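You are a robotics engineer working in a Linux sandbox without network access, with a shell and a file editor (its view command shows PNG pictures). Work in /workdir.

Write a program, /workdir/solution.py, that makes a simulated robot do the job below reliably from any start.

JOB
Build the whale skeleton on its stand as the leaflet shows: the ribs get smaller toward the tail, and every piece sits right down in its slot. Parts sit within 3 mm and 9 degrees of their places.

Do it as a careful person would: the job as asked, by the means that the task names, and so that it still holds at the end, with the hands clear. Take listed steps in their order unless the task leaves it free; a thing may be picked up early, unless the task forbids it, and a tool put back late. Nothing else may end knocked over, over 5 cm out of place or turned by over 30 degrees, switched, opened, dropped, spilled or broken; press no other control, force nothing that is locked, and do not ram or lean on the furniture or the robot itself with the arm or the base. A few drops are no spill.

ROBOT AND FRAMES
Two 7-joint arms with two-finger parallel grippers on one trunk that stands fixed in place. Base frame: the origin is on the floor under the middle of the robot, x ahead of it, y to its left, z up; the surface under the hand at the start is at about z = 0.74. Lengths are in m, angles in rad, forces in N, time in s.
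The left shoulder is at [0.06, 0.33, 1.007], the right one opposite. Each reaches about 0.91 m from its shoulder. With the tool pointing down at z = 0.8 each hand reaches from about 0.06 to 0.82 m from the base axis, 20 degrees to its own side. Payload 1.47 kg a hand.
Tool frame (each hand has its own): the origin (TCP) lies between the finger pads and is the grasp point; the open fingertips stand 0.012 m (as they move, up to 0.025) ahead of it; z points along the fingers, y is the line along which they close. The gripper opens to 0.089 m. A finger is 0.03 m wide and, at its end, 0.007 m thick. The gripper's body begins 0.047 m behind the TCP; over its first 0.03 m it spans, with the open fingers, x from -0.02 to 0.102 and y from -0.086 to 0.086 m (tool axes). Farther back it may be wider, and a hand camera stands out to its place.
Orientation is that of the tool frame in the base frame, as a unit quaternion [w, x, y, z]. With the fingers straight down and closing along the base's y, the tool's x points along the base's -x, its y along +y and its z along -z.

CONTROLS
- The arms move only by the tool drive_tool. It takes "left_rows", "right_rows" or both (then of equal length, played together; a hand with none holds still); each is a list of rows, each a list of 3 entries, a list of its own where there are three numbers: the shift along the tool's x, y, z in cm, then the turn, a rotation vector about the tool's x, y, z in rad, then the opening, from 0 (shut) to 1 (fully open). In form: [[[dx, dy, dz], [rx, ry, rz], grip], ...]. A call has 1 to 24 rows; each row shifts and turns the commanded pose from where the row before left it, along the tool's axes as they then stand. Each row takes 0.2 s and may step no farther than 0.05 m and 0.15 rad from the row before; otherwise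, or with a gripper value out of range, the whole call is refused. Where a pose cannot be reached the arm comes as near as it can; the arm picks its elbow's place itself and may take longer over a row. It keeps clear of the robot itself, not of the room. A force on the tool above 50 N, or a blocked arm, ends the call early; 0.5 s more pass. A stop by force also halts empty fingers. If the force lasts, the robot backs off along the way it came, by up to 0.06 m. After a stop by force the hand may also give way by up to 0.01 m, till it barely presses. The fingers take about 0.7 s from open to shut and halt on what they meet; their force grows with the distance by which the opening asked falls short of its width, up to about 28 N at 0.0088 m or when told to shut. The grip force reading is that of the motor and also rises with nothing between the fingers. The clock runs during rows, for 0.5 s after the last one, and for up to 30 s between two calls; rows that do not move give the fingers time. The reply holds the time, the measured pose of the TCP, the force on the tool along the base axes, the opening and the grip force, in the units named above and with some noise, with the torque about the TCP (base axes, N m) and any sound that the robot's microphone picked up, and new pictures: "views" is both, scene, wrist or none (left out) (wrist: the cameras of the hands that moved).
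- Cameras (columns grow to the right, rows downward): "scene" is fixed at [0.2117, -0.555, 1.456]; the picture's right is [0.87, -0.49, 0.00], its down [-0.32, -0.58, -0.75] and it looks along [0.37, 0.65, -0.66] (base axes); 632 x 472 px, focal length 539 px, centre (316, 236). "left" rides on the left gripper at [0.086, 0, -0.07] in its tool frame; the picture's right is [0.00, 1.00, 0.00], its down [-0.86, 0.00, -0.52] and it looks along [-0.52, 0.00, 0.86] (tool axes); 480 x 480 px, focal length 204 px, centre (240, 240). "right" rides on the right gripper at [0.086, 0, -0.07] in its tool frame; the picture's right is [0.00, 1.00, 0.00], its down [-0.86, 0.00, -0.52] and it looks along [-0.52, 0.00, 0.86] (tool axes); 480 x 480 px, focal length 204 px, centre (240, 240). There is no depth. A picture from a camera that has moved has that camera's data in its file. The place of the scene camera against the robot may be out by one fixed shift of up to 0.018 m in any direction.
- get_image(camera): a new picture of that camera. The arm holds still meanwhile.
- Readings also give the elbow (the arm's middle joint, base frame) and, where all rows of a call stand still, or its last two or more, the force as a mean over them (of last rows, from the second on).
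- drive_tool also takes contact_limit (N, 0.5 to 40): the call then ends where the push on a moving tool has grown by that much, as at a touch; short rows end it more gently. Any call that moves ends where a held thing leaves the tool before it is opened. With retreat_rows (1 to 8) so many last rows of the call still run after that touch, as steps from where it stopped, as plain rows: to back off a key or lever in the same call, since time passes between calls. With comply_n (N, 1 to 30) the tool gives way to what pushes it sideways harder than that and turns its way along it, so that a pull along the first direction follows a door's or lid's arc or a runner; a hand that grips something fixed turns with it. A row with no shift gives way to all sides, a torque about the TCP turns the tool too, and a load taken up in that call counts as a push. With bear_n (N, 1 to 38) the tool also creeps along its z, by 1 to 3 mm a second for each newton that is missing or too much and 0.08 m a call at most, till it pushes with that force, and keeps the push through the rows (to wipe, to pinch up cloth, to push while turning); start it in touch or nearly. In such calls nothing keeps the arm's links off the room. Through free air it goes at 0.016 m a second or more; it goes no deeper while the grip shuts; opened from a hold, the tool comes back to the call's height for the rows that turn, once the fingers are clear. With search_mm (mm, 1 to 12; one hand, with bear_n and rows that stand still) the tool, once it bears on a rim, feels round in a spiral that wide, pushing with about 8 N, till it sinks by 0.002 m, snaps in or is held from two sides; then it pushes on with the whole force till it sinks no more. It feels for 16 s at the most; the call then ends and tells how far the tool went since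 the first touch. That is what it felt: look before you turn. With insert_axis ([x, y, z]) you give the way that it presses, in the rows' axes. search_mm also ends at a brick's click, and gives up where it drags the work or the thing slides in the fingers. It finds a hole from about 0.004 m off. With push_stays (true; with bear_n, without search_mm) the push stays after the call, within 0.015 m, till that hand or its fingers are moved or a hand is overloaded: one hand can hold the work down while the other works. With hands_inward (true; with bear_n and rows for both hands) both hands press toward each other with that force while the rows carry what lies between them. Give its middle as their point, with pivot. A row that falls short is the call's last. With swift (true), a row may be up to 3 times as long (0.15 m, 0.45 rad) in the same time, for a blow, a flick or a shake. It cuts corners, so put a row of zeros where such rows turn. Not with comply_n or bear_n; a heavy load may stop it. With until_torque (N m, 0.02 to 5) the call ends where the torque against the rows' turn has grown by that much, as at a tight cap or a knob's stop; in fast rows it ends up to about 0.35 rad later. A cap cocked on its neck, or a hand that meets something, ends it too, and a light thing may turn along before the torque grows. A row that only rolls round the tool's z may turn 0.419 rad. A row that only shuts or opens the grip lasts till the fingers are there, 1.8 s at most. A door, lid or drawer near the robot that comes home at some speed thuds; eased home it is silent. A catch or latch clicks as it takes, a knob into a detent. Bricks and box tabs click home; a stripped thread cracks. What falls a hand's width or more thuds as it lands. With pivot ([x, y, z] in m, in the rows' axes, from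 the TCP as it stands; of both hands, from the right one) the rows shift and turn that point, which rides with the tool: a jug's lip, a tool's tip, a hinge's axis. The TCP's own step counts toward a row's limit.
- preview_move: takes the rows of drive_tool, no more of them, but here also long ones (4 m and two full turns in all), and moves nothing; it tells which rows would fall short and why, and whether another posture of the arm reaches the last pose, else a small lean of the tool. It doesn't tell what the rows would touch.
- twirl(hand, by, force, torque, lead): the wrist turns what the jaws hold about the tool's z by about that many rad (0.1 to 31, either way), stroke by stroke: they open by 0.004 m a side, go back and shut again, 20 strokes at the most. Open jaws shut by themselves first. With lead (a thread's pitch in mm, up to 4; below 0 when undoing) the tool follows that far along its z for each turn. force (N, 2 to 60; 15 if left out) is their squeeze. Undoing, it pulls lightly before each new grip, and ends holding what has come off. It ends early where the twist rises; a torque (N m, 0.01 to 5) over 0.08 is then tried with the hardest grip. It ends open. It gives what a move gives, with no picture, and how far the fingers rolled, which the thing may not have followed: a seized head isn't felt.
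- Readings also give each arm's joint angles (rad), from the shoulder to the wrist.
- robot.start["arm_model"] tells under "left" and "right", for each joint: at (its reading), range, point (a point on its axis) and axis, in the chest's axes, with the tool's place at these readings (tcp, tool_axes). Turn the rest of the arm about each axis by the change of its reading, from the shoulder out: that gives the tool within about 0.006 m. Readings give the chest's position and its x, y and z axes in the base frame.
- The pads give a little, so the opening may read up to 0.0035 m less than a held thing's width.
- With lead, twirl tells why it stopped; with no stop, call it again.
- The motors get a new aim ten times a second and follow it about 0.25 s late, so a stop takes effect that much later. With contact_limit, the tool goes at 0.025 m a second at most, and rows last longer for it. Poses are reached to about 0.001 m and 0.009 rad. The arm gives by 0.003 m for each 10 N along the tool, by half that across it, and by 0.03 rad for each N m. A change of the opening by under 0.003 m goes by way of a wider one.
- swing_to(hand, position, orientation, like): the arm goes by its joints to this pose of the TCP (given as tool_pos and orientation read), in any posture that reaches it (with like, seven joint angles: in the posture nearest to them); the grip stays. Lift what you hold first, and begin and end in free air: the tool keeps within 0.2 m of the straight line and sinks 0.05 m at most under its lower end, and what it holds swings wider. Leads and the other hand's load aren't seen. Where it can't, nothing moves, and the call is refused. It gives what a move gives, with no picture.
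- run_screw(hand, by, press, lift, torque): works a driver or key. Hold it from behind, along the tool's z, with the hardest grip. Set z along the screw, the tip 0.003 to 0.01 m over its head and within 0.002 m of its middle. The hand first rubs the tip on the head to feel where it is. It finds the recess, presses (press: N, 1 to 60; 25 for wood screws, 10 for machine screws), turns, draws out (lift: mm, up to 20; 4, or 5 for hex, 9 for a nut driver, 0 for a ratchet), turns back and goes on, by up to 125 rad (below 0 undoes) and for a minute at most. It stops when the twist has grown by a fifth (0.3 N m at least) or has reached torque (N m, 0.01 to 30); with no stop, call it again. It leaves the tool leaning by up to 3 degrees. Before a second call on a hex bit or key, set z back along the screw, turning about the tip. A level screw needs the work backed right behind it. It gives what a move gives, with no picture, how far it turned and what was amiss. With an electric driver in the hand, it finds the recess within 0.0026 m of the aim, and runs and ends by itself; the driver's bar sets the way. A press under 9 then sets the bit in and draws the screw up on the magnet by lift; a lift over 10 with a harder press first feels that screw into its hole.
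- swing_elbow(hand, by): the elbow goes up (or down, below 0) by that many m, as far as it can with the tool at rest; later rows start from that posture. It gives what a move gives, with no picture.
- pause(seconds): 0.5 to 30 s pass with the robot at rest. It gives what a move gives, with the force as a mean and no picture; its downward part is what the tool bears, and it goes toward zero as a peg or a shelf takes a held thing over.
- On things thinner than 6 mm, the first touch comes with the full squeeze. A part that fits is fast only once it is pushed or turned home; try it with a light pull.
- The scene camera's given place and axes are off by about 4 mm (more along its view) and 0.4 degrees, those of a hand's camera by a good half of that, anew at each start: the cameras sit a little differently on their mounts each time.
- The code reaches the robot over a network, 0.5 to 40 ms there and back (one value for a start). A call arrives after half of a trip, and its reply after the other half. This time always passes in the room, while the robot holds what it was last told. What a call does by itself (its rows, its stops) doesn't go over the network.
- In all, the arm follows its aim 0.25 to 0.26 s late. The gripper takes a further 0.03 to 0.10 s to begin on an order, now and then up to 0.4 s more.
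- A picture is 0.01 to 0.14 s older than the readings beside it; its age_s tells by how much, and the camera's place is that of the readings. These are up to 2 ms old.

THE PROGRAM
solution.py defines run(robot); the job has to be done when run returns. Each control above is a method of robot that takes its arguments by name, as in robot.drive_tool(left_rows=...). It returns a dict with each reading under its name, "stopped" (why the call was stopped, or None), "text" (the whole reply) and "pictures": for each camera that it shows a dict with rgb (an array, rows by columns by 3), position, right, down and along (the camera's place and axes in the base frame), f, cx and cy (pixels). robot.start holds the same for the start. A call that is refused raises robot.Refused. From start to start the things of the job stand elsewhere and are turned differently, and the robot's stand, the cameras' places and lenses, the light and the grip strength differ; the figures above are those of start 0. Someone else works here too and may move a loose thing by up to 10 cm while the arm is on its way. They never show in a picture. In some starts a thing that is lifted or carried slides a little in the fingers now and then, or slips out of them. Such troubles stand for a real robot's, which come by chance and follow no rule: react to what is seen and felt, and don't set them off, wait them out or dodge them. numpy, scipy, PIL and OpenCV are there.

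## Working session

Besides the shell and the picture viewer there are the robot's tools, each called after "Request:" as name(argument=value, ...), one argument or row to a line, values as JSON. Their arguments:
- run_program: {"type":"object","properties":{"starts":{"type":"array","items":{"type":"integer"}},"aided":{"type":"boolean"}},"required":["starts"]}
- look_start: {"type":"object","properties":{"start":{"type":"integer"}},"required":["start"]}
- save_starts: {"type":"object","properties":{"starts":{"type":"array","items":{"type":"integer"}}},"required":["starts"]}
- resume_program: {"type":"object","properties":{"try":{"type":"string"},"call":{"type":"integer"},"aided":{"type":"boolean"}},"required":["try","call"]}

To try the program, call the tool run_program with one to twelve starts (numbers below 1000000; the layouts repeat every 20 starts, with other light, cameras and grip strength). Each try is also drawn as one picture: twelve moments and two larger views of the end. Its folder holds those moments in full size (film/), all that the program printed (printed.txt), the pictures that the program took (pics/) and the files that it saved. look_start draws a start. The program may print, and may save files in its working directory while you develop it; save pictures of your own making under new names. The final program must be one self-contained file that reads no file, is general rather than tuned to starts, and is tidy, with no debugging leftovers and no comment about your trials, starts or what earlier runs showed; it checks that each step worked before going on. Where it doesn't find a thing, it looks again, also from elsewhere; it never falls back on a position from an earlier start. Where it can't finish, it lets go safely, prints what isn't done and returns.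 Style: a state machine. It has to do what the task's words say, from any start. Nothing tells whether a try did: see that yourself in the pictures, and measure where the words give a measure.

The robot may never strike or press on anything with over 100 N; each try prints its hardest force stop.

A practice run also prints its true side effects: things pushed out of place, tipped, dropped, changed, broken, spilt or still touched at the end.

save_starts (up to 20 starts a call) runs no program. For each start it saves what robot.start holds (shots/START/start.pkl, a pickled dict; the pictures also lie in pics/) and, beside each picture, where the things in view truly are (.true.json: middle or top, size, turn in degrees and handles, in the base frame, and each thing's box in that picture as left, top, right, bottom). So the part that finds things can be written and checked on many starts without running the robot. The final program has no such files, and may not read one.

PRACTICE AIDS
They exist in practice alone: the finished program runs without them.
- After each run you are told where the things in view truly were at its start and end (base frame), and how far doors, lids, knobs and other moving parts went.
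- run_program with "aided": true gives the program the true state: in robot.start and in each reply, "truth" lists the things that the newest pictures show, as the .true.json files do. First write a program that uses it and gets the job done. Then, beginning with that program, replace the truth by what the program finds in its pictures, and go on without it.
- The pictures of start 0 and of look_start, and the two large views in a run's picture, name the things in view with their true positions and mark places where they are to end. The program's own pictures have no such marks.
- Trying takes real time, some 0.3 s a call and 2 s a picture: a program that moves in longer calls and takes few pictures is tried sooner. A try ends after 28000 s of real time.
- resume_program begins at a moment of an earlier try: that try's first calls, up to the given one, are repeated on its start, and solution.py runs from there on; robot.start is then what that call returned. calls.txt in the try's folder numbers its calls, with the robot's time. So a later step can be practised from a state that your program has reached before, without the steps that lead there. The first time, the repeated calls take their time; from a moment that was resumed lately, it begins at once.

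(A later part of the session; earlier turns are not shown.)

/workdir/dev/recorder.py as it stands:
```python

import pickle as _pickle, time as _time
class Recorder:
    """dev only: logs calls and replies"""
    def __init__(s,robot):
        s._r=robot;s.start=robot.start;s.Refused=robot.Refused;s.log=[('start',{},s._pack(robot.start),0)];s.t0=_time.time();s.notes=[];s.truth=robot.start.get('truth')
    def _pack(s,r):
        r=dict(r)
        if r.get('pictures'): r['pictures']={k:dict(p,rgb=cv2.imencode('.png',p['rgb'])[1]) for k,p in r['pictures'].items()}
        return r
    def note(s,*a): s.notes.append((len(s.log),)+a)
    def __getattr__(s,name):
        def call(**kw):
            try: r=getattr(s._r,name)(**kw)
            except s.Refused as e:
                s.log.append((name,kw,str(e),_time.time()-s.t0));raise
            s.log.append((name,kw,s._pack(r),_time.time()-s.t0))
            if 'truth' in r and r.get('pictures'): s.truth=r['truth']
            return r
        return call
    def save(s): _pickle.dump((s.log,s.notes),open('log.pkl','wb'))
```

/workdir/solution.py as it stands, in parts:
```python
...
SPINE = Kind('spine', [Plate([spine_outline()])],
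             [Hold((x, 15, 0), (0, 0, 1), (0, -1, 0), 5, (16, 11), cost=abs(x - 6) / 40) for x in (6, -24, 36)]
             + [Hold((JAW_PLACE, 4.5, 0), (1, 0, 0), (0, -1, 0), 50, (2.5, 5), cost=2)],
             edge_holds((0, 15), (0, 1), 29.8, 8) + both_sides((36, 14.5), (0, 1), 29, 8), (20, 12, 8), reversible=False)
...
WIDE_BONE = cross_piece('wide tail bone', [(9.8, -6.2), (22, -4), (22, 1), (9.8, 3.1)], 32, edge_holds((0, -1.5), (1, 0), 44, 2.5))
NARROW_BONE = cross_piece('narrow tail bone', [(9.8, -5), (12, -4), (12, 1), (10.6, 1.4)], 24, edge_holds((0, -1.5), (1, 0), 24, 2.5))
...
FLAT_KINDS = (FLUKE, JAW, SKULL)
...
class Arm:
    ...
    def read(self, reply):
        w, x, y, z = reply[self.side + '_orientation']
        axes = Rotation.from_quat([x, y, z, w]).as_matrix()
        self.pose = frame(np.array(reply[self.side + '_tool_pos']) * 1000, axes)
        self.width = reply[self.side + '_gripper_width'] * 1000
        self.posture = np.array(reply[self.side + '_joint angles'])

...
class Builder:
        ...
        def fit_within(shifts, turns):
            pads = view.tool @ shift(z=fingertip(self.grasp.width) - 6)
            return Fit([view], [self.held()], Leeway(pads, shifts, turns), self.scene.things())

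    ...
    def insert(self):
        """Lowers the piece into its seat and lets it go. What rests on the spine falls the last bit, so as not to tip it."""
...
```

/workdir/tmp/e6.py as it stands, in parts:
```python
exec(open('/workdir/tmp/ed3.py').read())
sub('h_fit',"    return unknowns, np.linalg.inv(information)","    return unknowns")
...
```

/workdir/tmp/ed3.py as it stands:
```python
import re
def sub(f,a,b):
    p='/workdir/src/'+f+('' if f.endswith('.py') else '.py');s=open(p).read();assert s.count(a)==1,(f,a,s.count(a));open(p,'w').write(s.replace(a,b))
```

```bash
cd /workdir; cat src/k_machine.py; cat build.sh; nproc; free -m
```

```text
# ---------------------------------------------------------------- the state machine

TOUCH = 4.0  # N
POISE = 2.5  # over a ledge, where a piece is lined up
AWKWARD = 2.0  # the cost from which a grasp counts as awkward
SQUEEZE = 14.0  # under a piece's width, where the fingers are sent for their full force


class Builder:
    """Each state is a method that returns the name of the next state, or raises a Setback that names it."""

    SETBACKS_A_STEP = 16

    def __init__(self, robot):
        self.arms = [Arm(robot, side) for side in ('left', 'right')]
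        self.arm = self.arms[0]  # the one at work; the other is at home
        self.steps = leaflet_steps()
        self.setbacks = collections.Counter()
        self.scene = self.step = self.grasp = None
        self.overviews = []
        self.places = []         # where to look next for a missing piece
        self.stand_known = True
        self.misses = 0          # how often the piece in the hand has not gone in
        self.presses = 0         # how often in a row the spine has been pressed

    def run(self, state='overview'):
        while state != 'end':
            try:
                state = getattr(self, state)()
            except Setback as setback:
                print(f'{self.step.name if self.step else "start"}, {state}: {setback}')
                self.setbacks[self.step] += 1
                state = setback.state if self.setbacks[self.step] <= self.SETBACKS_A_STEP else 'give_up'

    # ---- helpers

    def go(self, goal):
        if not travel(self.scene.space(), self.arm, goal):
            raise Blocked('there is no free way')

    def send_home(self, arm):
        if max(apart(arm.pose, arm.home)) < 20:
            return
        if not (travel(self.scene.space(), arm, arm.home) if self.scene else arm.swing(arm.home)):
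            self.arm = arm
            raise Blocked('there is no way home')

    def use(self, arm):
        self.send_home(self.arms[1 - self.arms.index(arm)])
        self.arm = arm

    def look_round(self, target, bearings, radius, height):
        """Views of a point from a circle over it; bearing 0 is on the robot's side."""
        if not self.arm.grasp:
            self.use(min(self.arms, key=lambda arm: np.linalg.norm((arm.chain.shoulder - target)[:2]) - 70 * (arm is self.arm)))
        eyes = [target + transform(turn('z', bearing), np.array([-radius, 0, height])) for bearing in bearings]
        return [view for eye in eyes for view in look_from(self.scene.space(), self.arm, eye, target)]

    def held(self):
        return Piece(self.grasp.piece.kind, self.arm.pose @ invert(self.grasp.tool))

    def see_held(self, view, slack):
        """Finds how the piece sits in the fingers, and tells whether the view shows it.

        It may slide and swivel between the pads; slack widens the small rest of its leeway. One that hangs from
        them seldom swivels, and is taken to have done so only where that shows clearly.
        """
        def fit_within(shifts, turns):
            pads = view.tool @ shift(z=fingertip(self.grasp.width) - 6)
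            return Fit([view], [self.held()], Leeway(pads, shifts, turns), self.scene.things())

        fit = fit_within((0.2 * slack, 0.15, 2.5), (0.1 * slack, 3, 0.1 * slack))
        if self.grasp.piece.kind not in (SPINE, *FLAT_KINDS) and abs(np.degrees(fit.deviation[4])) < 1.8:
            fit = fit_within((0.2 * slack, 0.15, 2.5), (0.1 * slack, 0.15 * slack, 0.1 * slack))
        if fit.score < 0.3:
            wide = fit_within((2, 0.7, 4), (3, 8, 3))
            fit = wide if wide.score > max(0.35, fit.score + 0.2) else fit
        if fit.score > 0.25:
            self.grasp.tool = invert(fit.pose) @ view.tool
        return fit.score > 0.1

    def forget(self, piece, reason):
        self.scene.pieces.remove(piece)
        self.places = [np.append(piece.middle[:2], self.scene.mat.pose[2, 3])]
        raise Setback('seek', reason)

    def let_go(self, pose, step=None):
        """Opens the fingers a little and draws them clear; the piece is taken to be at the pose."""
        arm, piece = self.arm, self.grasp.piece
        arm.grasp = None
        piece.pose, piece.step = pose, step
        self.scene.pieces.insert(0, piece)
        arm.set_opening(self.grasp.width + EASE)
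        back = arm.aim @ shift(z=-25)
        arm.follow([back, raised(back, 25)], 5)

    def loose_pieces(self):
        return [piece for piece in self.scene.pieces if piece.kind is self.step.kind and not piece.step]

    def seats(self):
        return [self.scene.base.pose @ self.step.seat @ twin for twin in self.step.kind.twins]

    def seat(self):
        """Where the held piece is to sit, turned the way that it is held."""
        return min(self.seats(), key=lambda seat: apart(seat, self.grasp.goal)[1])

    def height(self):
        """How far the held piece is over its goal."""
        return self.arm.pose[2, 3] - self.grasp.put[2, 3]

    def thread(self, ledges, end, pass_ledge):
        """Lowers the held piece past the ledges, to a height over its goal, and tells whether it got there."""
        for ledge, low in zip(ledges, [ledge + POISE for ledge in ledges[1:]] + [end]):
            self.arm.settle(raised(self.grasp.put, ledge + POISE), self.grasp.origin, contact_limit=TOUCH)
            if not pass_ledge(ledge, low):
                self.arm.follow([raised(self.arm.aim, ledges[0] + ABOVE - self.height())], 3)
                return False
        return True

    def pass_by_touch(self, ledge, low):
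        """Over firm ground, a piece that catches is felt."""
        return not self.arm.steer(raised(self.grasp.put, low), self.grasp.origin, contact_limit=TOUCH) or self.height() < ledge - 5

    def pass_by_feel(self, ledge, low):
        """A tab with little play is slid over its slot till it sinks; its tip lags a little behind the hand."""
        arm, grasp = self.arm, self.grasp
        if self.pass_by_touch(ledge, low):
            return True
        rim, across = self.height(), grasp.goal[:3, 2]
        for way in (1, 1, -1, -1, -1, -1, -1, 1, 1):
            arm.slide(1.5 * way * across)
            if self.height() < rim - 0.8:
                aside = (self.held().pose - grasp.goal)[:3, 3] @ across - 0.6 * way
                grasp.goal = frame(aside * across) @ grasp.goal
                arm.follow([raised(grasp.put, self.height())], 1)
                return not arm.follow([raised(grasp.put, low)], 2, contact_limit=TOUCH) or self.height() < ledge - 5
        return False

    def sinks_to(self, height, tolerance):
        """Beyond the legs, a piece that catches tips the whale: it goes down just a little, and the camera tells."""
        touched = self.arm.steer(raised(self.grasp.put, height), self.grasp.origin, contact_limit=TOUCH)
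        return not touched and self.scene.tilt([self.arm.look()], self.step.overhang, [self.held()]) < tolerance

    def pass_by_sight(self, ledge, low):
        return self.sinks_to(ledge - 4, 1.1)

    def pass_by_tapping(self, ledge, low):
        """A slot with little play is tried on its post again and again. Once an upper post guides it, only its heading can be off."""
        arm, grasp, goal = self.arm, self.grasp, self.grasp.goal
        for change in (0, 1, -1, 0, 2, -2, 0, 0):
            if self.sinks_to(ledge - 3, 0.6) and self.sinks_to(ledge - 6, 0.9):
                return True
            arm.follow([raised(grasp.put, ledge + POISE)], 2)
            if ledge < grasp.piece.kind.depth:
                grasp.goal = goal @ turn('z', 0.4 * change)
            else:
                self.take_aim(arm.look())
                grasp.goal = grasp.goal @ shift(x=0.3 * change)
            arm.settle(raised(grasp.put, ledge + POISE), grasp.origin, contact_limit=TOUCH)
        return False

    def take_aim(self, view):
        """Puts the held piece's goal where the view shows its seat."""
        scene, grasp = self.scene, self.grasp
        if not (scene.follow_stand([view], grasp.goal[:3, 3], 0.7, [self.held()]) and scene.is_level([view], 2, [self.held()])):
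            self.misses += 1
            raise Setback('find_stand' if self.misses < 6 else 'put_back', 'the stand is not as it was')
        grasp.goal = self.seat()
        if self.step.on_spine:
            fit = scene.fit([view], scene.whale(), grasp.goal[:3, 3], (0.5, 0.3, 0.05), (0, 0, 0.25), [self.held()])
            grasp.goal = fit.motion @ grasp.goal

    def left_to_do(self):
        done = [piece.step for piece in self.scene.pieces] if self.scene else []
        return [step for step in self.steps if step not in done]

    # ---- finding the kit

    def overview(self):
        """Finds the mat and the base from high up; each time it comes here, it looks from other places."""
        x, y = np.array([400, 120]) + bool(self.overviews) * RANDOM.uniform((-100, -150), (120, 300))
        for arm in self.arms:
            self.use(arm)
            if arm.swing(pointing_down((x, arm.sign * y, 1120), arm.sign * 90)):
                self.overviews.append(arm.look())
                if arm.mat_tone is None:
                    arm.mat_tone = find_mat_tone(self.overviews[-1])
        mat = all(arm.mat_tone is not None for arm in self.arms) and find_mat(self.overviews, TABLE_HEIGHT)
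        base = mat and find_base(self.overviews, mat)
        if not base:
            raise Setback('overview', 'the mat and the base are not in sight')
        self.scene = Scene(mat, base)
        return 'survey'

    def survey(self):
        """Looks the mat over with both hands, learns how their cameras sit, and finds the pieces."""
        scene, views = self.scene, []
        width, length = scene.mat.half_size
        for arm in self.arms[::-1]:
            self.use(arm)
            for x, y, z, pitch in ((0, -90, 215, 0), (70, 0, 215, 0), (-10, 0, 235, 25), (0, 90, 215, 0), (-30, 190, 200, -25)):
                views += look_from(scene.space(), arm, scene.on_base(x, arm.sign * y, z), scene.on_base(0, 0, 0), (pitch,))
            for x, y in ((-0.9, 0.26), (-0.9, 0.76), (0.9, 0.76), (0.9, 0.26)):
                y *= arm.sign * length
                views += look_from(scene.space(), arm, scene.on_mat(x * width, y, 250), scene.on_mat(0, y, 0))
        if calibrate(views, self.arms, scene.base) < 0.6:
            raise Setback('overview', 'the views do not agree on the base')
        scene.mat = find_mat(views + self.overviews, scene.base.pose[2, 3] - BASE_HEIGHT) or scene.mat
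        scene.take_stock(views, [step.kind for step in self.steps])
        self.overviews = []
        return 'choose'

    def seek(self):
        """Looks for the missing pieces at the next place: first where one was last, then all over the mat."""
        scene = self.scene
        self.places = self.places or [scene.on_mat(0, y * scene.mat.half_size[1], 0) for y in (0, 0.6, -0.6)]
        centre, phase = self.places.pop(0), RANDOM.uniform(-25, 25)
        views = self.look_round(centre, phase + np.arange(-120, 240, 60), 135, 255)
        scene.forget_moved(views, centre)
        missing = (collections.Counter(step.kind for step in self.steps)
                   - collections.Counter(piece.kind for piece in scene.pieces))
        for kind in sorted(missing.elements(), key=lambda kind: -kind.radius):
            piece = scene.search(views, centre, kind)
            if piece:
                scene.pieces.insert(0, piece)
                close = self.look_round(piece.middle, phase + np.array([-90, 0, 90, 180]), 80, 160)
                fit = fit_loose(close + views, piece, (1.5, 1.5, 1.5), np.full(3, 120 / kind.radius), scene.things())
                piece.pose = fit.pose
                if fit.score < 0.45:
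                    scene.pieces.remove(piece)
        if len(scene.pieces) < len(self.steps):
            raise Setback('choose', 'a piece is still missing')
        self.places = []
        return 'choose'

    def find_stand(self):
        """Measures anew where the stand is and whether the spine lies level on it."""
        scene, held = self.scene, [self.held()] if self.arm.grasp else []
        self.stand_known = False
        middle = scene.on_base(0, 0, 40)
        views = self.look_round(middle, (-35, 35), 150, 200)
        if not (scene.follow_stand(views, middle, 2.5, held)
                or scene.fit(views, [scene.base], middle, (0.5, 0.5, 0.05), (0, 0, 0.2), held).score > 0.45):
            views += self.look_round(middle, RANDOM.uniform(-20, 20) + np.array([100, 180, 260]), 130, 240)
            base = find_base(views, scene.mat)
            if not base:
                raise Setback('find_stand', 'the base is not in sight')
            turned = base.pose[:3, 1] @ scene.base.pose[:3, 1] < 0
            base.pose[2, 3] = scene.base.pose[2, 3]
            scene.move_stand(base.pose @ turn('z', 180 * turned) @ invert(scene.base.pose))
            scene.follow_stand(views, base.middle, 2.5, held)
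        self.check_level(views, 1.2)
        self.stand_known = True
        return 'carry' if held else 'choose'

    def check_level(self, views, tolerance):
        if not self.scene.is_level(views, tolerance):
            raise Setback('put_back' if self.arm.grasp else 'press_spine' if self.presses < 4 else 'give_up', 'the spine is not level')
        self.presses = 0

    # ---- setting one piece

    def choose(self):
        """Picks the leaflet's next step, a piece for it, an arm and a grasp."""
        if not self.stand_known:
            return 'find_stand'
        self.step = step = next(iter(self.left_to_do()), None)
        if not step:
            return 'inspect'
        if not self.loose_pieces():
            return 'seek'
        self.misses = 0
        for piece in self.loose_pieces():
            space = self.scene.space(piece)
            grasps = list_grasps(space, piece, step.kind.holds, self.seats())
            for grasp in grasps:
                camera_inward = -step.overhang * grasp.put[:3, 0] @ self.scene.base.pose[:3, 1]
                grasp.cost += RANDOM.exponential(0.1 * self.setbacks[step]) - (0.8 if step.kind in FLAT_KINDS else 0.1) * camera_inward
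            self.grasp = choose_grasp(space, self.arms, grasps)
            if self.grasp and (self.grasp.cost < AWKWARD or RANDOM.uniform(5, self.SETBACKS_A_STEP) > self.setbacks[step]):
                return 'approach'
        return 'relay'

    def relay(self):
        """No grasp brings a piece straight to its seat, or only one that keeps failing: the piece is laid aside first."""
        for piece in self.loose_pieces():
            space = self.scene.space(piece)
            self.grasp = choose_righting(space, self.arms, piece) or choose_laying(space, self.arms, piece)
            if self.grasp:
                self.grasp.relay = True
                return 'approach'
        self.forget(self.loose_pieces()[0], 'no grasp gets hold of the piece')

    def approach(self):
        """Brings the hand over the piece and looks whether it is still there."""
        grasp, piece = self.grasp, self.grasp.piece
        self.use(grasp.arm)
        self.arm.opening = grasp.opening
        hover, views = grasp.take @ shift(z=-HOVER), []
        face = piece.pose[:3, 2] * np.sign(piece.pose[:3, 2] @ (self.arm.chain.shoulder - piece.middle))
        if abs(unit(transform(hover, CAMERA[:3, 3]) - piece.middle) @ face) < 0.25:
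            if any(travel(self.scene.space(), self.arm, frame(side * face + 25 * UP) @ hover) for side in (70, -70)):
                views.append(self.arm.look())
        self.go(hover)
        views.append(self.arm.look())
        fit = Fit(views, [piece], Leeway(frame(piece.middle), (0.8, 0.8, 0.3), (0.5, 0.5, 0.8)), self.scene.things())
        if fit.score < 0.35:
            self.forget(piece, 'the piece is not where it was')
        piece.pose = fit.pose
        return 'grip'

    def grip(self):
        arm, grasp = self.arm, self.grasp
        take = grasp.take
        if not arm.follow([take @ shift(z=5 - HOVER), take @ shift(z=-4)], 5, contact_limit=TOUCH):
            arm.steer(take, contact_limit=TOUCH)
        if offset(take, arm.pose)[2] > -2:
            with contextlib.suppress(Blocked):
                arm.set_opening(grasp.width - SQUEEZE)
            if abs(arm.width - grasp.width) < 3 + grasp.relay:
                # The fingers centre the piece and turn it square; the rest of the hand's error stays in the grasp.
                grasp.tool = nudged(grasp.tool, offset(take, arm.pose) * [1, 0, 1, 0, 1, 0])
                self.scene.pieces.remove(grasp.piece)
                arm.grasp = grasp
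                return 'lift'
            arm.set_opening(grasp.opening)
        arm.follow([take @ shift(z=-HOVER)], 6)
        self.forget(grasp.piece, 'the fingers did not get the piece')

    def lift(self):
        lifted = self.grasp.lifted(self.scene.space())
        self.arm.follow([raised(self.arm.aim, 30) if lifted is None else lifted], 5)
        if not (self.grasp.relay or self.see_held(self.arm.look(), 3)):
            raise Setback('put_back', 'the piece is not in the fingers as it should be')
        return 'carry'

    def carry(self):
        if not self.grasp.relay:
            self.grasp.goal = self.seat()
        self.go(raised(self.grasp.put, self.step.kind.depth + ABOVE))
        return 'lay_aside' if self.grasp.relay else 'align'

    def lay_aside(self):
        self.arm.follow([raised(self.grasp.put, -3)], 3, contact_limit=2)
        self.let_go(self.grasp.goal)
        self.forget(self.grasp.piece, 'the piece is laid aside for a better grasp')

    def align(self):
        """Measures the piece in the fingers and its seat in one picture, which is least sure along the line of sight."""
        view = self.arm.look()
        if not self.see_held(view, 3 if self.misses else 1):
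            raise Setback('put_back', 'the piece is not in the fingers as it should be')
        self.take_aim(view)
        aside = (0, 0, 1.5, -1.5, 3, -3)[self.misses % 6]
        self.grasp.goal = frame(aside * unit(self.grasp.put[:3, 0] * (1 - UP))) @ self.grasp.goal
        return 'insert'

    def insert(self):
        """Lowers the piece into its seat and lets it go. What rests on the spine falls the last bit, so as not to tip it."""
        grasp, step = self.grasp, self.step
        end = DROP if step.on_spine else -3
        if step.overhang:
            way = self.pass_by_tapping if step.kind in FLAT_KINDS else self.pass_by_sight
        else:
            way = self.pass_by_feel if step.kind is LEG else self.pass_by_touch
        if not self.thread(step.kind.ledges, end, way):
            self.misses += 1
            self.stand_known = self.misses < 6
            raise Setback('align' if self.stand_known else 'put_back', 'the piece does not go in')
        if step.overhang:
            self.arm.steer(raised(grasp.put, end), grasp.origin, contact_limit=TOUCH)
        self.let_go(self.scene.base.pose @ step.seat, step)
        return 'verify'

    def verify(self):
        """Looks, from just over it, whether the piece sits in its seat."""
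        piece, view = self.grasp.piece, self.arm.look()
        self.scene.follow_stand([view], piece.middle, 2.0 if piece.kind is LEG else 0.5)
        self.stand_known = self.step.on_spine
        fit = self.scene.fit_seated([view], piece)
        return 'choose' if fit.score > 0.25 and fit.deviation[2] < 3.5 else 'examine'

    def examine(self):
        """Looks at a doubtful piece from several sides."""
        piece = self.grasp.piece
        views = self.look_round(piece.pose[:3, 3] + 20 * UP, (-60, 0, 60), 120, 150)
        self.scene.follow_stand(views, piece.middle, 1.5)
        self.judge(views, piece)
        return 'choose'

    def judge(self, views, piece):
        """Raises a Setback unless the views show the piece in its seat."""
        fit = max((self.scene.fit_seated(views, piece, slack) for slack in (1, 4)), key=lambda fit: fit.score)
        if fit.score < 0.25:
            self.forget(piece, f'the {piece.step.name} is not in its seat')
        distance, degrees = apart(piece.pose, fit.pose)
        if distance > 2.5 or degrees > 7:
            name, piece.pose, piece.step = piece.step.name, fit.pose, None
            self.scene.pieces.sort(key=lambda other: other is not piece)
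            raise Setback('choose', f'the {name} is {distance:.0f} mm and {degrees:.0f} degrees off')

    # ---- troubles

    def dropped(self):
        """The piece has left the fingers: it may have fallen into its seat, or else it has to be found."""
        arm, grasp = self.arm, self.grasp
        if apart(arm.pose, grasp.put)[0] < grasp.piece.kind.depth + ABOVE + 5 and not grasp.relay:
            self.let_go(self.scene.base.pose @ self.step.seat, self.step)
            return 'examine'
        arm.grasp = None
        came_from = (grasp.take - arm.pose)[:2, 3]
        under = arm.pose[:2, 3] + unit(came_from) * min(70, np.linalg.norm(came_from))
        self.places = [np.append(under, self.scene.mat.pose[2, 3])]
        arm.set_opening(grasp.width + EASE)
        arm.follow([raised(arm.aim, 30)], 8)
        return 'seek'

    def blocked(self):
        """The arm did not get where it was sent: it frees itself and lifts its elbow, and the way is planned anew."""
        arm = self.arm
        if not arm.grasp:
            arm.opening = arm.width
        if self.scene and not self.scene.space().fits(arm.aim, hand_boxes(arm.width), 2 * MARGIN, arm.grasp and arm.grasp.held()):
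            with contextlib.suppress(Blocked):
                arm.follow([raised(arm.aim, 25)], 5, contact_limit=10)
        arm.raise_elbow()
        if not self.scene or self.scene.unseen:
            return 'survey' if self.scene else 'overview'
        self.misses += 1
        if arm.grasp:
            return 'carry' if self.misses < 4 else 'put_back'
        return 'choose'

    def put_back(self):
        """Sets the piece down where it was taken."""
        grasp = self.grasp
        grasp.goal = grasp.piece.pose
        self.go(raised(grasp.put, RAIL_HEIGHT + ABOVE))
        self.see_held(self.arm.look(), 3)
        for aside in (0, 0.5, -0.5, 1, -1, 1.5, -1.5):
            grasp.goal = grasp.piece.pose @ shift(z=aside)
            if self.thread([RAIL_HEIGHT], -3, self.pass_by_touch):
                break
        else:
            self.arm.follow([raised(grasp.put, -3)], 2, contact_limit=TOUCH)
        self.let_go(grasp.goal)
        return 'choose'

    def press_spine(self):
        """The spine may have left a leg, sideways or lengthwise. By each leg it is pinched to the middle, then pressed and drawn."""
        scene, arm = self.scene, self.arm
        points = np.vstack([piece.surface for piece in scene.whale()])
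        self.presses += 1
        self.stand_known = False
        for end in (-1, 1):
            top = scene.on_base(0, end * 45, 0)
            top[2] = points[np.linalg.norm((points - top)[:, :2], axis=1) < 12, 2].max()
            poses = [frame(top, scene.base.pose[:3, :3]) @ pointing_down(fingertip(0) * UP, way * end) for way in (90, -90)]
            arm.opening = 36
            touching = next((pose for pose in poses if travel(scene.space(), arm, raised(pose, 30))), None)
            if touching is None:
                raise Blocked('there is no free way')
            arm.settle(raised(touching, -8), (0, 0, 0), contact_limit=TOUCH)
            for opening in (24, 16, 0, 20):
                arm.set_opening(opening)
            arm.follow([raised(touching, 25)], 5)
            arm.set_opening(0)
            arm.follow([raised(touching, -3)], 2, contact_limit=3)
            arm.slide(end * 6 * scene.base.pose[:3, 1])
            arm.follow([raised(arm.aim, 5), raised(touching, 40)], 5)
        return 'choose'

    # ---- the end

    def inspect(self):
        """Looks the whole whale over from both sides."""
        scene, views = self.scene, []
        for along, bearings in ((-110, (-20, 70, 160)), (0, (0, 180)), (110, (20, -70, -160))):
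            views += self.look_round(scene.on_base(0, along, 100), bearings, 115, 150)
        scene.follow_stand(views, scene.on_base(0, 0, 40), 1.0)
        self.check_level(views, 0.8)
        for piece in [piece for piece in scene.pieces if piece.step.on_spine]:
            self.judge(views, piece)
        for arm in self.arms:
            self.send_home(arm)
        print('The whale is built.')
        return 'end'

    def give_up(self):
        """Sets down what is held, clears the hands away and tells what is left."""
        def lower_and_open():
            self.arm.follow([raised(self.arm.aim, self.scene.mat.pose[2, 3] - self.arm.aim[2, 3])], 4, contact_limit=2)
            self.let_go(self.held().pose)

        for action in (self.put_back, lower_and_open):
            if self.arm.grasp:
                with contextlib.suppress(Setback):
                    action()
        for arm in self.arms:
            with contextlib.suppress(Setback):
                self.send_home(arm)
        print('Not done:', ', '.join(step.name for step in self.left_to_do()) or 'the last check of the whale')
        return 'end'

#!/bin/bash
# build.sh final | dev [extra files]
cd /workdir
if [ "$1" = final ]; then cat src/[a-z]_*.py > solution.py; else shift; cat src/[a-y]_*.py dev/recorder.py dev/hooks.py "$@" > solution.py; fi
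python3 -c "compile(open('solution.py').read(),'s','exec')" && wc -l solution.py
2
               total        used        free      shared  buff/cache   available
Mem:            3987         400        3478          13         354        3586
Swap:              0           0           0
```

```bash
cd /workdir; diff -u tmp/src_028/k_machine.py src/k_machine.py | sed -n '/def lift/,$p' | head -150; diff -u tmp/src_028/f_plan.py src/f_plan.py | sed -n '60,220p'
```

```text
     def lift(self):
         lifted = self.grasp.lifted(self.scene.space())
         self.arm.follow([raised(self.arm.aim, 30) if lifted is None else lifted], 5)
-        if not self.see_held(self.arm.look(), 3):
+        if not (self.grasp.relay or self.see_held(self.arm.look(), 3)):
             raise Setback('put_back', 'the piece is not in the fingers as it should be')
         return 'carry'
 
     def carry(self):
-        self.grasp.goal = self.seat()
+        if not self.grasp.relay:
+            self.grasp.goal = self.seat()
         self.go(raised(self.grasp.put, self.step.kind.depth + ABOVE))
-        return 'align'
+        return 'lay_aside' if self.grasp.relay else 'align'
+
+    def lay_aside(self):
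+        self.arm.follow([raised(self.grasp.put, -3)], 3, contact_limit=2)
+        self.let_go(self.grasp.goal)
+        self.forget(self.grasp.piece, 'the piece is laid aside for a better grasp')
 
     def align(self):
-        """Measures the piece in the fingers and its seat in one picture."""
+        """Measures the piece in the fingers and its seat in one picture, which is least sure along the line of sight."""
         view = self.arm.look()
         if not self.see_held(view, 3 if self.misses else 1):
             raise Setback('put_back', 'the piece is not in the fingers as it should be')
         self.take_aim(view)
-        if self.step.kind is LEG:
-            self.grasp.goal = self.grasp.goal @ shift(x=(0, 0, 2, -2)[self.misses % 4])
+        aside = (0, 0, 1.5, -1.5, 3, -3)[self.misses % 6]
+        self.grasp.goal = frame(aside * unit(self.grasp.put[:3, 0] * (1 - UP))) @ self.grasp.goal
         return 'insert'
 
     def insert(self):
@@ -378,11 +405,13 @@
     def dropped(self):
         """The piece has left the fingers: it may have fallen into its seat, or else it has to be found."""
         arm, grasp = self.arm, self.grasp
-        if apart(arm.pose, grasp.put)[0] < grasp.piece.kind.depth + ABOVE + 5:
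+        if apart(arm.pose, grasp.put)[0] < grasp.piece.kind.depth + ABOVE + 5 and not grasp.relay:
             self.let_go(self.scene.base.pose @ self.step.seat, self.step)
             return 'examine'
         arm.grasp = None
-        self.places = [np.append(arm.pose[:2, 3], self.scene.mat.pose[2, 3])]
+        came_from = (grasp.take - arm.pose)[:2, 3]
+        under = arm.pose[:2, 3] + unit(came_from) * min(70, np.linalg.norm(came_from))
+        self.places = [np.append(under, self.scene.mat.pose[2, 3])]
         arm.set_opening(grasp.width + EASE)
         arm.follow([raised(arm.aim, 30)], 8)
         return 'seek'
@@ -390,7 +419,9 @@
     def blocked(self):
         """The arm did not get where it was sent: it frees itself and lifts its elbow, and the way is planned anew."""
         arm = self.arm
-        if self.scene and not self.scene.space().fits(arm.aim, hand_boxes(arm.width), MARGIN, arm.grasp and arm.grasp.held()):
+        if not arm.grasp:
+            arm.opening = arm.width
+        if self.scene and not self.scene.space().fits(arm.aim, hand_boxes(arm.width), 2 * MARGIN, arm.grasp and arm.grasp.held()):
             with contextlib.suppress(Blocked):
                 arm.follow([raised(arm.aim, 25)], 5, contact_limit=10)
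         arm.raise_elbow()
+
     def lifted(self, space):
-        """The tool's pose once the piece is clear of what it rested on; None if it does not come clear."""
-        poses = (raised(self.take, height) for height in range(20, 70, 8))
-        return next((pose for pose in poses if space.fits(pose, hand_boxes(self.width), 3, self.held())), None)
+        """The tool's pose once the piece is clear of what it rested on and out from under the whale; None if there is none."""
+        def brushes(pose):
+            """Whether the hand meets anything, or the piece meets something higher than the rails and the base."""
+            points = transform(pose, held)
+            gaps = space.tree.query(points[points[:, 2] > space.floor + 35], distance_upper_bound=4)[0]
+            return hand_touches(pose, boxes, space.points, 0) or (gaps < 4).any()
+
+        boxes, held = hand_boxes(self.width), self.held()
+        for back, height in itertools.product((0, 25, 50, 80), range(20, 70, 8)):
+            pose = raised(self.take @ shift(z=-back), height - 15 * (back > 0))
+            if (space.fits(pose, boxes, 3, held) and space.lets_rise(pose, subdivide([pose, raised(pose, 70)], 10, 5), boxes, held)
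+                    and not any(map(brushes, subdivide([self.take, pose], 5, 5)[2:]))):
+                return pose
+        return None
 
 
-def list_grasps(space, piece, goals):
-    """All grasps that have room both where the piece is and at one of the goals."""
-    grasps = []
-    leans = (0, 15, -15, 30, -30, 45, -45, 60, -60, 75, -75, 90, -90)
-    for hold, degrees, half_turn in itertools.product(piece.kind.holds, leans, (0, 180)):
+def list_grasps(space, piece, holds, goals, rough=False):
+    """All grasps by the holds that have room both where the piece is and at one of the goals.
+
+    Rough ones are sought in finer steps, may have less under the pads and may pass closer by other things.
+    """
+    grasps, least_area = [], 7 if rough else 14
+    leans, asides = (np.arange(-90, 91, 7.5), np.arange(-20, 15, 2)) if rough else (np.arange(-90, 91, 15), np.arange(-20, 13, 4))
+    overshoot = 6 if rough or piece.kind in FLAT_KINDS else 0.5
+    clearances = [(14, 1.5, 0), (7, 1.5, 0.35)] + [(6, 0.1, 2)] * rough  # play of the fingers, margin, cost
+    for hold, degrees, half_turn in itertools.product(holds, leans, (0, 180)):
         turned = hold.frame @ turn('y', degrees) @ turn('z', half_turn)
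-        if lean(piece.pose @ turned) > 70:
+        usable_goals = [goal for goal in goals if lean(goal @ turned) < 80]
+        if lean(piece.pose @ turned) > 70 or not usable_goals:
             continue
         patch = transform(invert(turned) @ hold.frame, hold.patch)
-        squeezed = hand_boxes(hold.width + 1.5)
         releasing = hand_boxes(hold.width, hold.width + EASE)
-        for aside, play in itertools.product(hold.aside + np.arange(-20, 13, 4), (14, 7)):
-            tool = turned @ shift(-aside, 0, -fingertip(hold.width))
+        for aside, (play, margin, tightness) in itertools.product(hold.aside + asides, clearances):
+            tool, opening = turned @ shift(-aside, 0, -fingertip(hold.width)), hold.width + play
             on_pads = np.abs(patch[:, 0] + aside) < PAD_HALF_WIDTH - 1
-            if on_pads.sum() < 14:
+            if on_pads.sum() < (14 if hold in piece.kind.holds else len(patch)):
                 continue
-            opening = hold.width + play
-            advance = min(patch[:, 2].max() + (6 if piece.kind in FLAT_KINDS else 0.5),
-                          free_advance(tool, squeezed[:14], piece.kind.surface, 0.1) + 1.0,
-                          free_advance(tool, squeezed[14:], piece.kind.surface, 2.0),
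-                          space.free_advance(piece.pose @ tool, hand_boxes(hold.width, opening), 1.5))
-            for goal in goals:
-                if lean(goal @ tool) > 95:
-                    continue
+            least = max(np.sort(patch[on_pads, 2])[least_area - 1], patch[:, 2].min() + 2.5)
+            closing = hand_boxes(hold.width + 1.5, opening)
+            advance = min(patch[:, 2].max() + overshoot, free_advance(tool, closing[:14], piece.kind.surface, 0.1) + 1.0,
+                          free_advance(tool, closing[14:], piece.kind.surface, 2.0))
+            if advance > least:
+                advance = min(advance, space.free_advance(piece.pose @ tool, hand_boxes(hold.width, opening), margin))
+            for goal in usable_goals if advance > least else ():
                 reach = min(advance, space.free_advance(raised(goal @ tool, DROP), releasing, 1.0))
-                area = np.sum(on_pads & (patch[:, 2] < reach))
-                if area < 14 or reach < patch[:, 2].min() + 2.5:
-                    continue
-                cost = (hold.cost + np.log(len(patch) / area) + abs(aside - hold.aside) / 20 + (14 - play) / 20
-                        + (lean(piece.pose @ tool) / 50) ** 2 + (lean(goal @ tool) / 50) ** 2
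-                        + 0.05 * max(0, patch[:, 2].max() + 6 - reach))
-                grasps.append(Grasp(piece, hold.width, opening, tool @ shift(z=reach), goal, cost))
+                if reach > least:
+                    cost = (hold.cost + np.log(len(patch) / np.sum(on_pads & (patch[:, 2] < reach)))
+                            + abs(aside - hold.aside) / 20 + tightness + 0.05 * max(0, patch[:, 2].max() + 6 - reach)
+                            + (lean(piece.pose @ tool) / 50) ** 2 + (lean(goal @ tool) / 50) ** 2)
+                    grasps.append(Grasp(piece, hold.width, opening, tool @ shift(z=reach), goal, cost))
     return grasps
 
 
@@ -213,7 +234,8 @@
                               raised(grasp.put, grasp.piece.kind.depth + 25)] for grasp in grasps])
         postures, reached = arm.chain.solve(stations.reshape(-1, 4, 4))
         postures = postures.reshape(-1, 4, 7)
-        across = (-arm.sign * stations[..., 1, 3]).max(axis=1)
+        wrists = stations[..., 1, 3] - 130 * stations[..., 1, 2]
+        across = np.maximum(-arm.sign * stations[..., 1, 3], -arm.sign * wrists).max(axis=1)
         roll = np.abs(postures[:, 0, 6] - postures[:, 1, 6])
         strain = (0.1 * roll + 0.4 * np.maximum(0, roll - 2) + 0.3 * np.maximum(0, 1.0 - postures[..., 3]).sum(axis=1)
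                   + np.maximum(0, across - 100) / 400)
@@ -232,6 +254,103 @@
     return None
 
 
+# ---------------------------------------------------------------- laying a piece aside
+
+def tipped(pose, point, direction, wanted, limit):
+    """The pose turned about a point, by at most limit, to bring a direction nearer to the one wanted."""
+    angle = min(np.arccos(np.clip(unit(direction) @ unit(wanted), -1, 1)), np.radians(limit))
+    return frame(point, Rotation.from_rotvec(angle * unit(np.cross(direction, wanted))).as_matrix()) @ frame(-point) @ pose
+
+
+def levelled(hold, pose):
+    """A hold with its closing line as near to level as still grips, and down at the lower of its two faces."""
+    square = pose @ hold.frame
+    level = tipped(square, square[:3, 3], square[:3, 1], square[:3, 1] * (1 - UP), 12 + np.degrees(np.arctan(4 / hold.width)))
+    slant = np.radians(apart(square, level)[1])
+    other = copy.copy(hold)
+    other.frame = invert(pose) @ raised(level, -hold.width / 2 * np.sin(slant))
+    other.width, other.cost = hold.width * np.cos(slant) + 5 * np.sin(slant), hold.cost + 3 * slant
+    return other
+
+
+def list_rough_holds(piece):
+    """All holds of a piece, the same with the hand more upright, and one on the faces at its highest point."""
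+    holds = piece.kind.holds + piece.kind.rough_holds
+    top, down = piece.kind.surface[piece.surface[:, 2].argmax()], unit(-piece.pose[2, :3] * (1 - UP) + 1e-6)
+    return (holds + [levelled(hold, piece.pose) for hold in holds if 0.07 < abs(piece.pose[2, :3] @ hold.frame[:3, 1]) < 0.7]
+            + [Hold(top * (1 - UP) + 7 * down, UP, down, 5, (4, 6))])
+
+
+def on_floor(space, pose, points):
+    return raised(pose, space.floor - transform(pose, points)[:, 2].min())
+
+
+def list_clearings(space, kind, attitude):
+    """Roomy poses on the mat for a piece in an attitude, with any heading; the roomier ones tend to come first."""
+    resting = on_floor(space, frame(-transform(attitude, kind.middle)) @ attitude, kind.surface)
+    spots = transform(space.mat.pose, RANDOM.uniform(-1, 1, (6000, 3)) * np.append(space.mat.half_size, 0)) * (1 - UP)
+    poses = motions(np.c_[spots, RANDOM.uniform(0, 2 * np.pi, (len(spots), 1)) * UP]) @ resting
+    rims = transform_each(poses, np.pad(kind.plates[0].rim(8)[0], ((0, 0), (0, 1))))
+    to_things = cKDTree(space.points[space.points[:, 2] < space.floor + 70, :2]).query(rims[..., :2], distance_upper_bound=35)[0]
+    to_edge = (space.mat.half_size - np.abs(transform(invert(space.mat.pose), rims)[..., :2])).min(axis=2)
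+    room = np.minimum(np.minimum(to_things, to_edge).min(axis=1), 35)
+    return [poses[k] for k in np.argsort(RANDOM.uniform(0, 25, len(room)) - room) if room[k] > 6][:150]
+
+
+def cheapest(grasps, count):
+    """The cheapest grasps, with no more than two that point the hand the same way."""
+    taken, chosen = collections.Counter(), []
+    for grasp in sorted(grasps, key=lambda grasp: grasp.cost):
+        way = tuple(np.round(grasp.tool[:3, :3].ravel(), 2))
+        taken[way] += 1
+        chosen += [grasp] * (taken[way] < 3)
+    return chosen[:count]
+
+
+def handy_attitude(piece):
+    """How a piece should rest for its proper grasp. An upturned skull is first stood on its nose, to fall cap up."""
+    if piece.kind is SKULL and piece.pose[2, 2] < 0:
+        return turn('x', -75)
+    return turn('y', 180 * (piece.pose[2, 2] < 0)) if piece.kind in FLAT_KINDS else ACROSS
+
+
+def list_rightings(space, piece):
+    """Grasps with which the piece can be taken, and rested in its handy attitude on an empty part of the mat."""
+    far_off = on_floor(space, shift(x=-2000) @ handy_attitude(piece), piece.kind.surface)
+    return cheapest(list_grasps(space, piece, piece.kind.holds, [far_off], rough=True), 16)
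```

```bash
cd /workdir; sed -n '/def set_opening/,/def /p' src/e_arm.py; sed -n '/def drive/,/def follow/p' src/e_arm.py; ls tries 2>/dev/null | tail -3; ls -d */ 
```

```text
    def set_opening(self, opening):
        self.opening = float(np.clip(opening, 0, self.FULL_OPENING))
        self.drive([self.aim])

    def swing(self, pose):
    def drive(self, poses, **options):
        """One call with a row for each pose. Tells whether it ended at a touch."""
        steps = [offset(start, end) for start, end in zip([self.aim] + poses, poses)]
        rows = [[(step[:3] / 10).tolist(), step[3:].tolist(), self.opening / self.FULL_OPENING] for step in steps]
        reply = self.robot.drive_tool(**{self.side + '_rows': rows}, **options)
        self.read(reply)
        stopped = reply['stopped'] or ''
        short = 'out of reach' in reply['text'] or max(apart(poses[-1], self.pose)) > 10 and 'bear_n' not in options
        if stopped:
            line = [self.aim] + subdivide([self.aim] + poses, 0.3, 0.5)
            self.aim = min(line, key=lambda pose: sum(apart(pose, self.pose)))
        else:
            self.aim = poses[-1]
        if max(apart(self.aim, self.pose)) > 3 and (stopped or short):
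            self.aim = self.pose
        if self.grasp and ('left the tool' in stopped or self.width < self.grasp.width - 4):
            raise Setback('dropped', 'the piece left the fingers')
        if 'as much as was asked' in stopped:
            return True
        if stopped or short:
            raise Blocked(stopped or 'the arm fell short')
        return False

    def follow(self, poses, step=25, **options):
dev/
pics/
runs/
shots/
src/
start0/
tmp/
```

```bash
cd /workdir; python3 - <<'E'
exec(open('/workdir/tmp/ed3.py').read())
sub('k_machine', '''        It may slide and swivel between the pads; slack widens the small rest of its leeway. One that hangs from
        them seldom swivels, and is taken to have done so only where that shows clearly.
''', '''        It may slide between the pads; slack widens the small rest of its leeway. One that hangs from them seldom
        swivels, so that is measured only when it keeps missing its seat, and only if it is long enough to show it.
''')
sub('k_machine', '''        fit = fit_within((0.2 * slack, 0.15, 2.5), (0.1 * slack, 3, 0.1 * slack))
        if self.grasp.piece.kind not in (SPINE, *FLAT_KINDS) and abs(np.degrees(fit.deviation[4])) < 1.8:
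            fit = fit_within((0.2 * slack, 0.15, 2.5), (0.1 * slack, 0.15 * slack, 0.1 * slack))
''', '''        kind = self.grasp.piece.kind
        swivels = kind in (SPINE, *FLAT_KINDS) or (self.misses > 1 and kind not in (WIDE_BONE, NARROW_BONE))
        fit = fit_within((0.2 * slack, 0.15, 2.5), (0.1 * slack, 3 if swivels else 0.15 * slack, 0.1 * slack))
''')
E
./build.sh final; cp solution.py tmp/final_b.py; cat > tmp/mem.py <<'E'
import resource, runpy, sys
sys.argv=['dev/mock.py','13']
sys.path.insert(0,'dev')
try:
    runpy.run_path('dev/mock.py', run_name='__main__')
finally:
    print('peak MB', resource.getrusage(resource.RUSAGE_SELF).ru_maxrss/1024)
E
timeout 70 python3 tmp/mem.py 2>&1 | tail -8; cmp solution.py tmp/final_b.py; ps aux --sort=-rss | head -4
```

```text
2103 solution.py
  narrow tail bone in notch 12  left   cost  0.36 lean  15  15 yaw    -0    90 open 26 tool [ -0.    32.43 -12.82] t 533
  narrow tail bone in notch 13  left   cost  0.18 lean   0   0 yaw    -0    90 open 26 tool [-0.   35.55 -8.  ] t 570
  fluke                         right  cost  0.32 lean   0   0 yaw   143   143 open 46 tool [ 24.   -12.    20.55] t 600
  jaw                           right  cost -0.72 lean   0   0 yaw   -90   -90 open 70 tool [ 0.   -9.   13.82] t 629
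  skull                         right  cost -0.80 lean   0   0 yaw   -90   -90 open 68 tool [  0.   -13.    14.17] t 662
The whale is built.
start 13 (450, 100) sim 744 calls 401 pics 140 swings 51 near 342 cpu 33
peak MB 135.3125
USER       PID %CPU %MEM    VSZ   RSS TTY      STAT START   TIME COMMAND
root         1  0.2  0.3  67996 14488 ?        S<Ll Dec22   3:26 /process_api --firecracker-init --addr 0.0.0.0:2024 --max-ws-buffer-size 32768 --block-local-connections --log-vsock-port 5002 --control-vsock-port 5001 --listen-vsock-port 2024 --tcp-readiness-only --auth-required
agent    10282  0.0  0.1   7112  4172 ?        R    16:25   0:00 ps aux --sort=-rss
```

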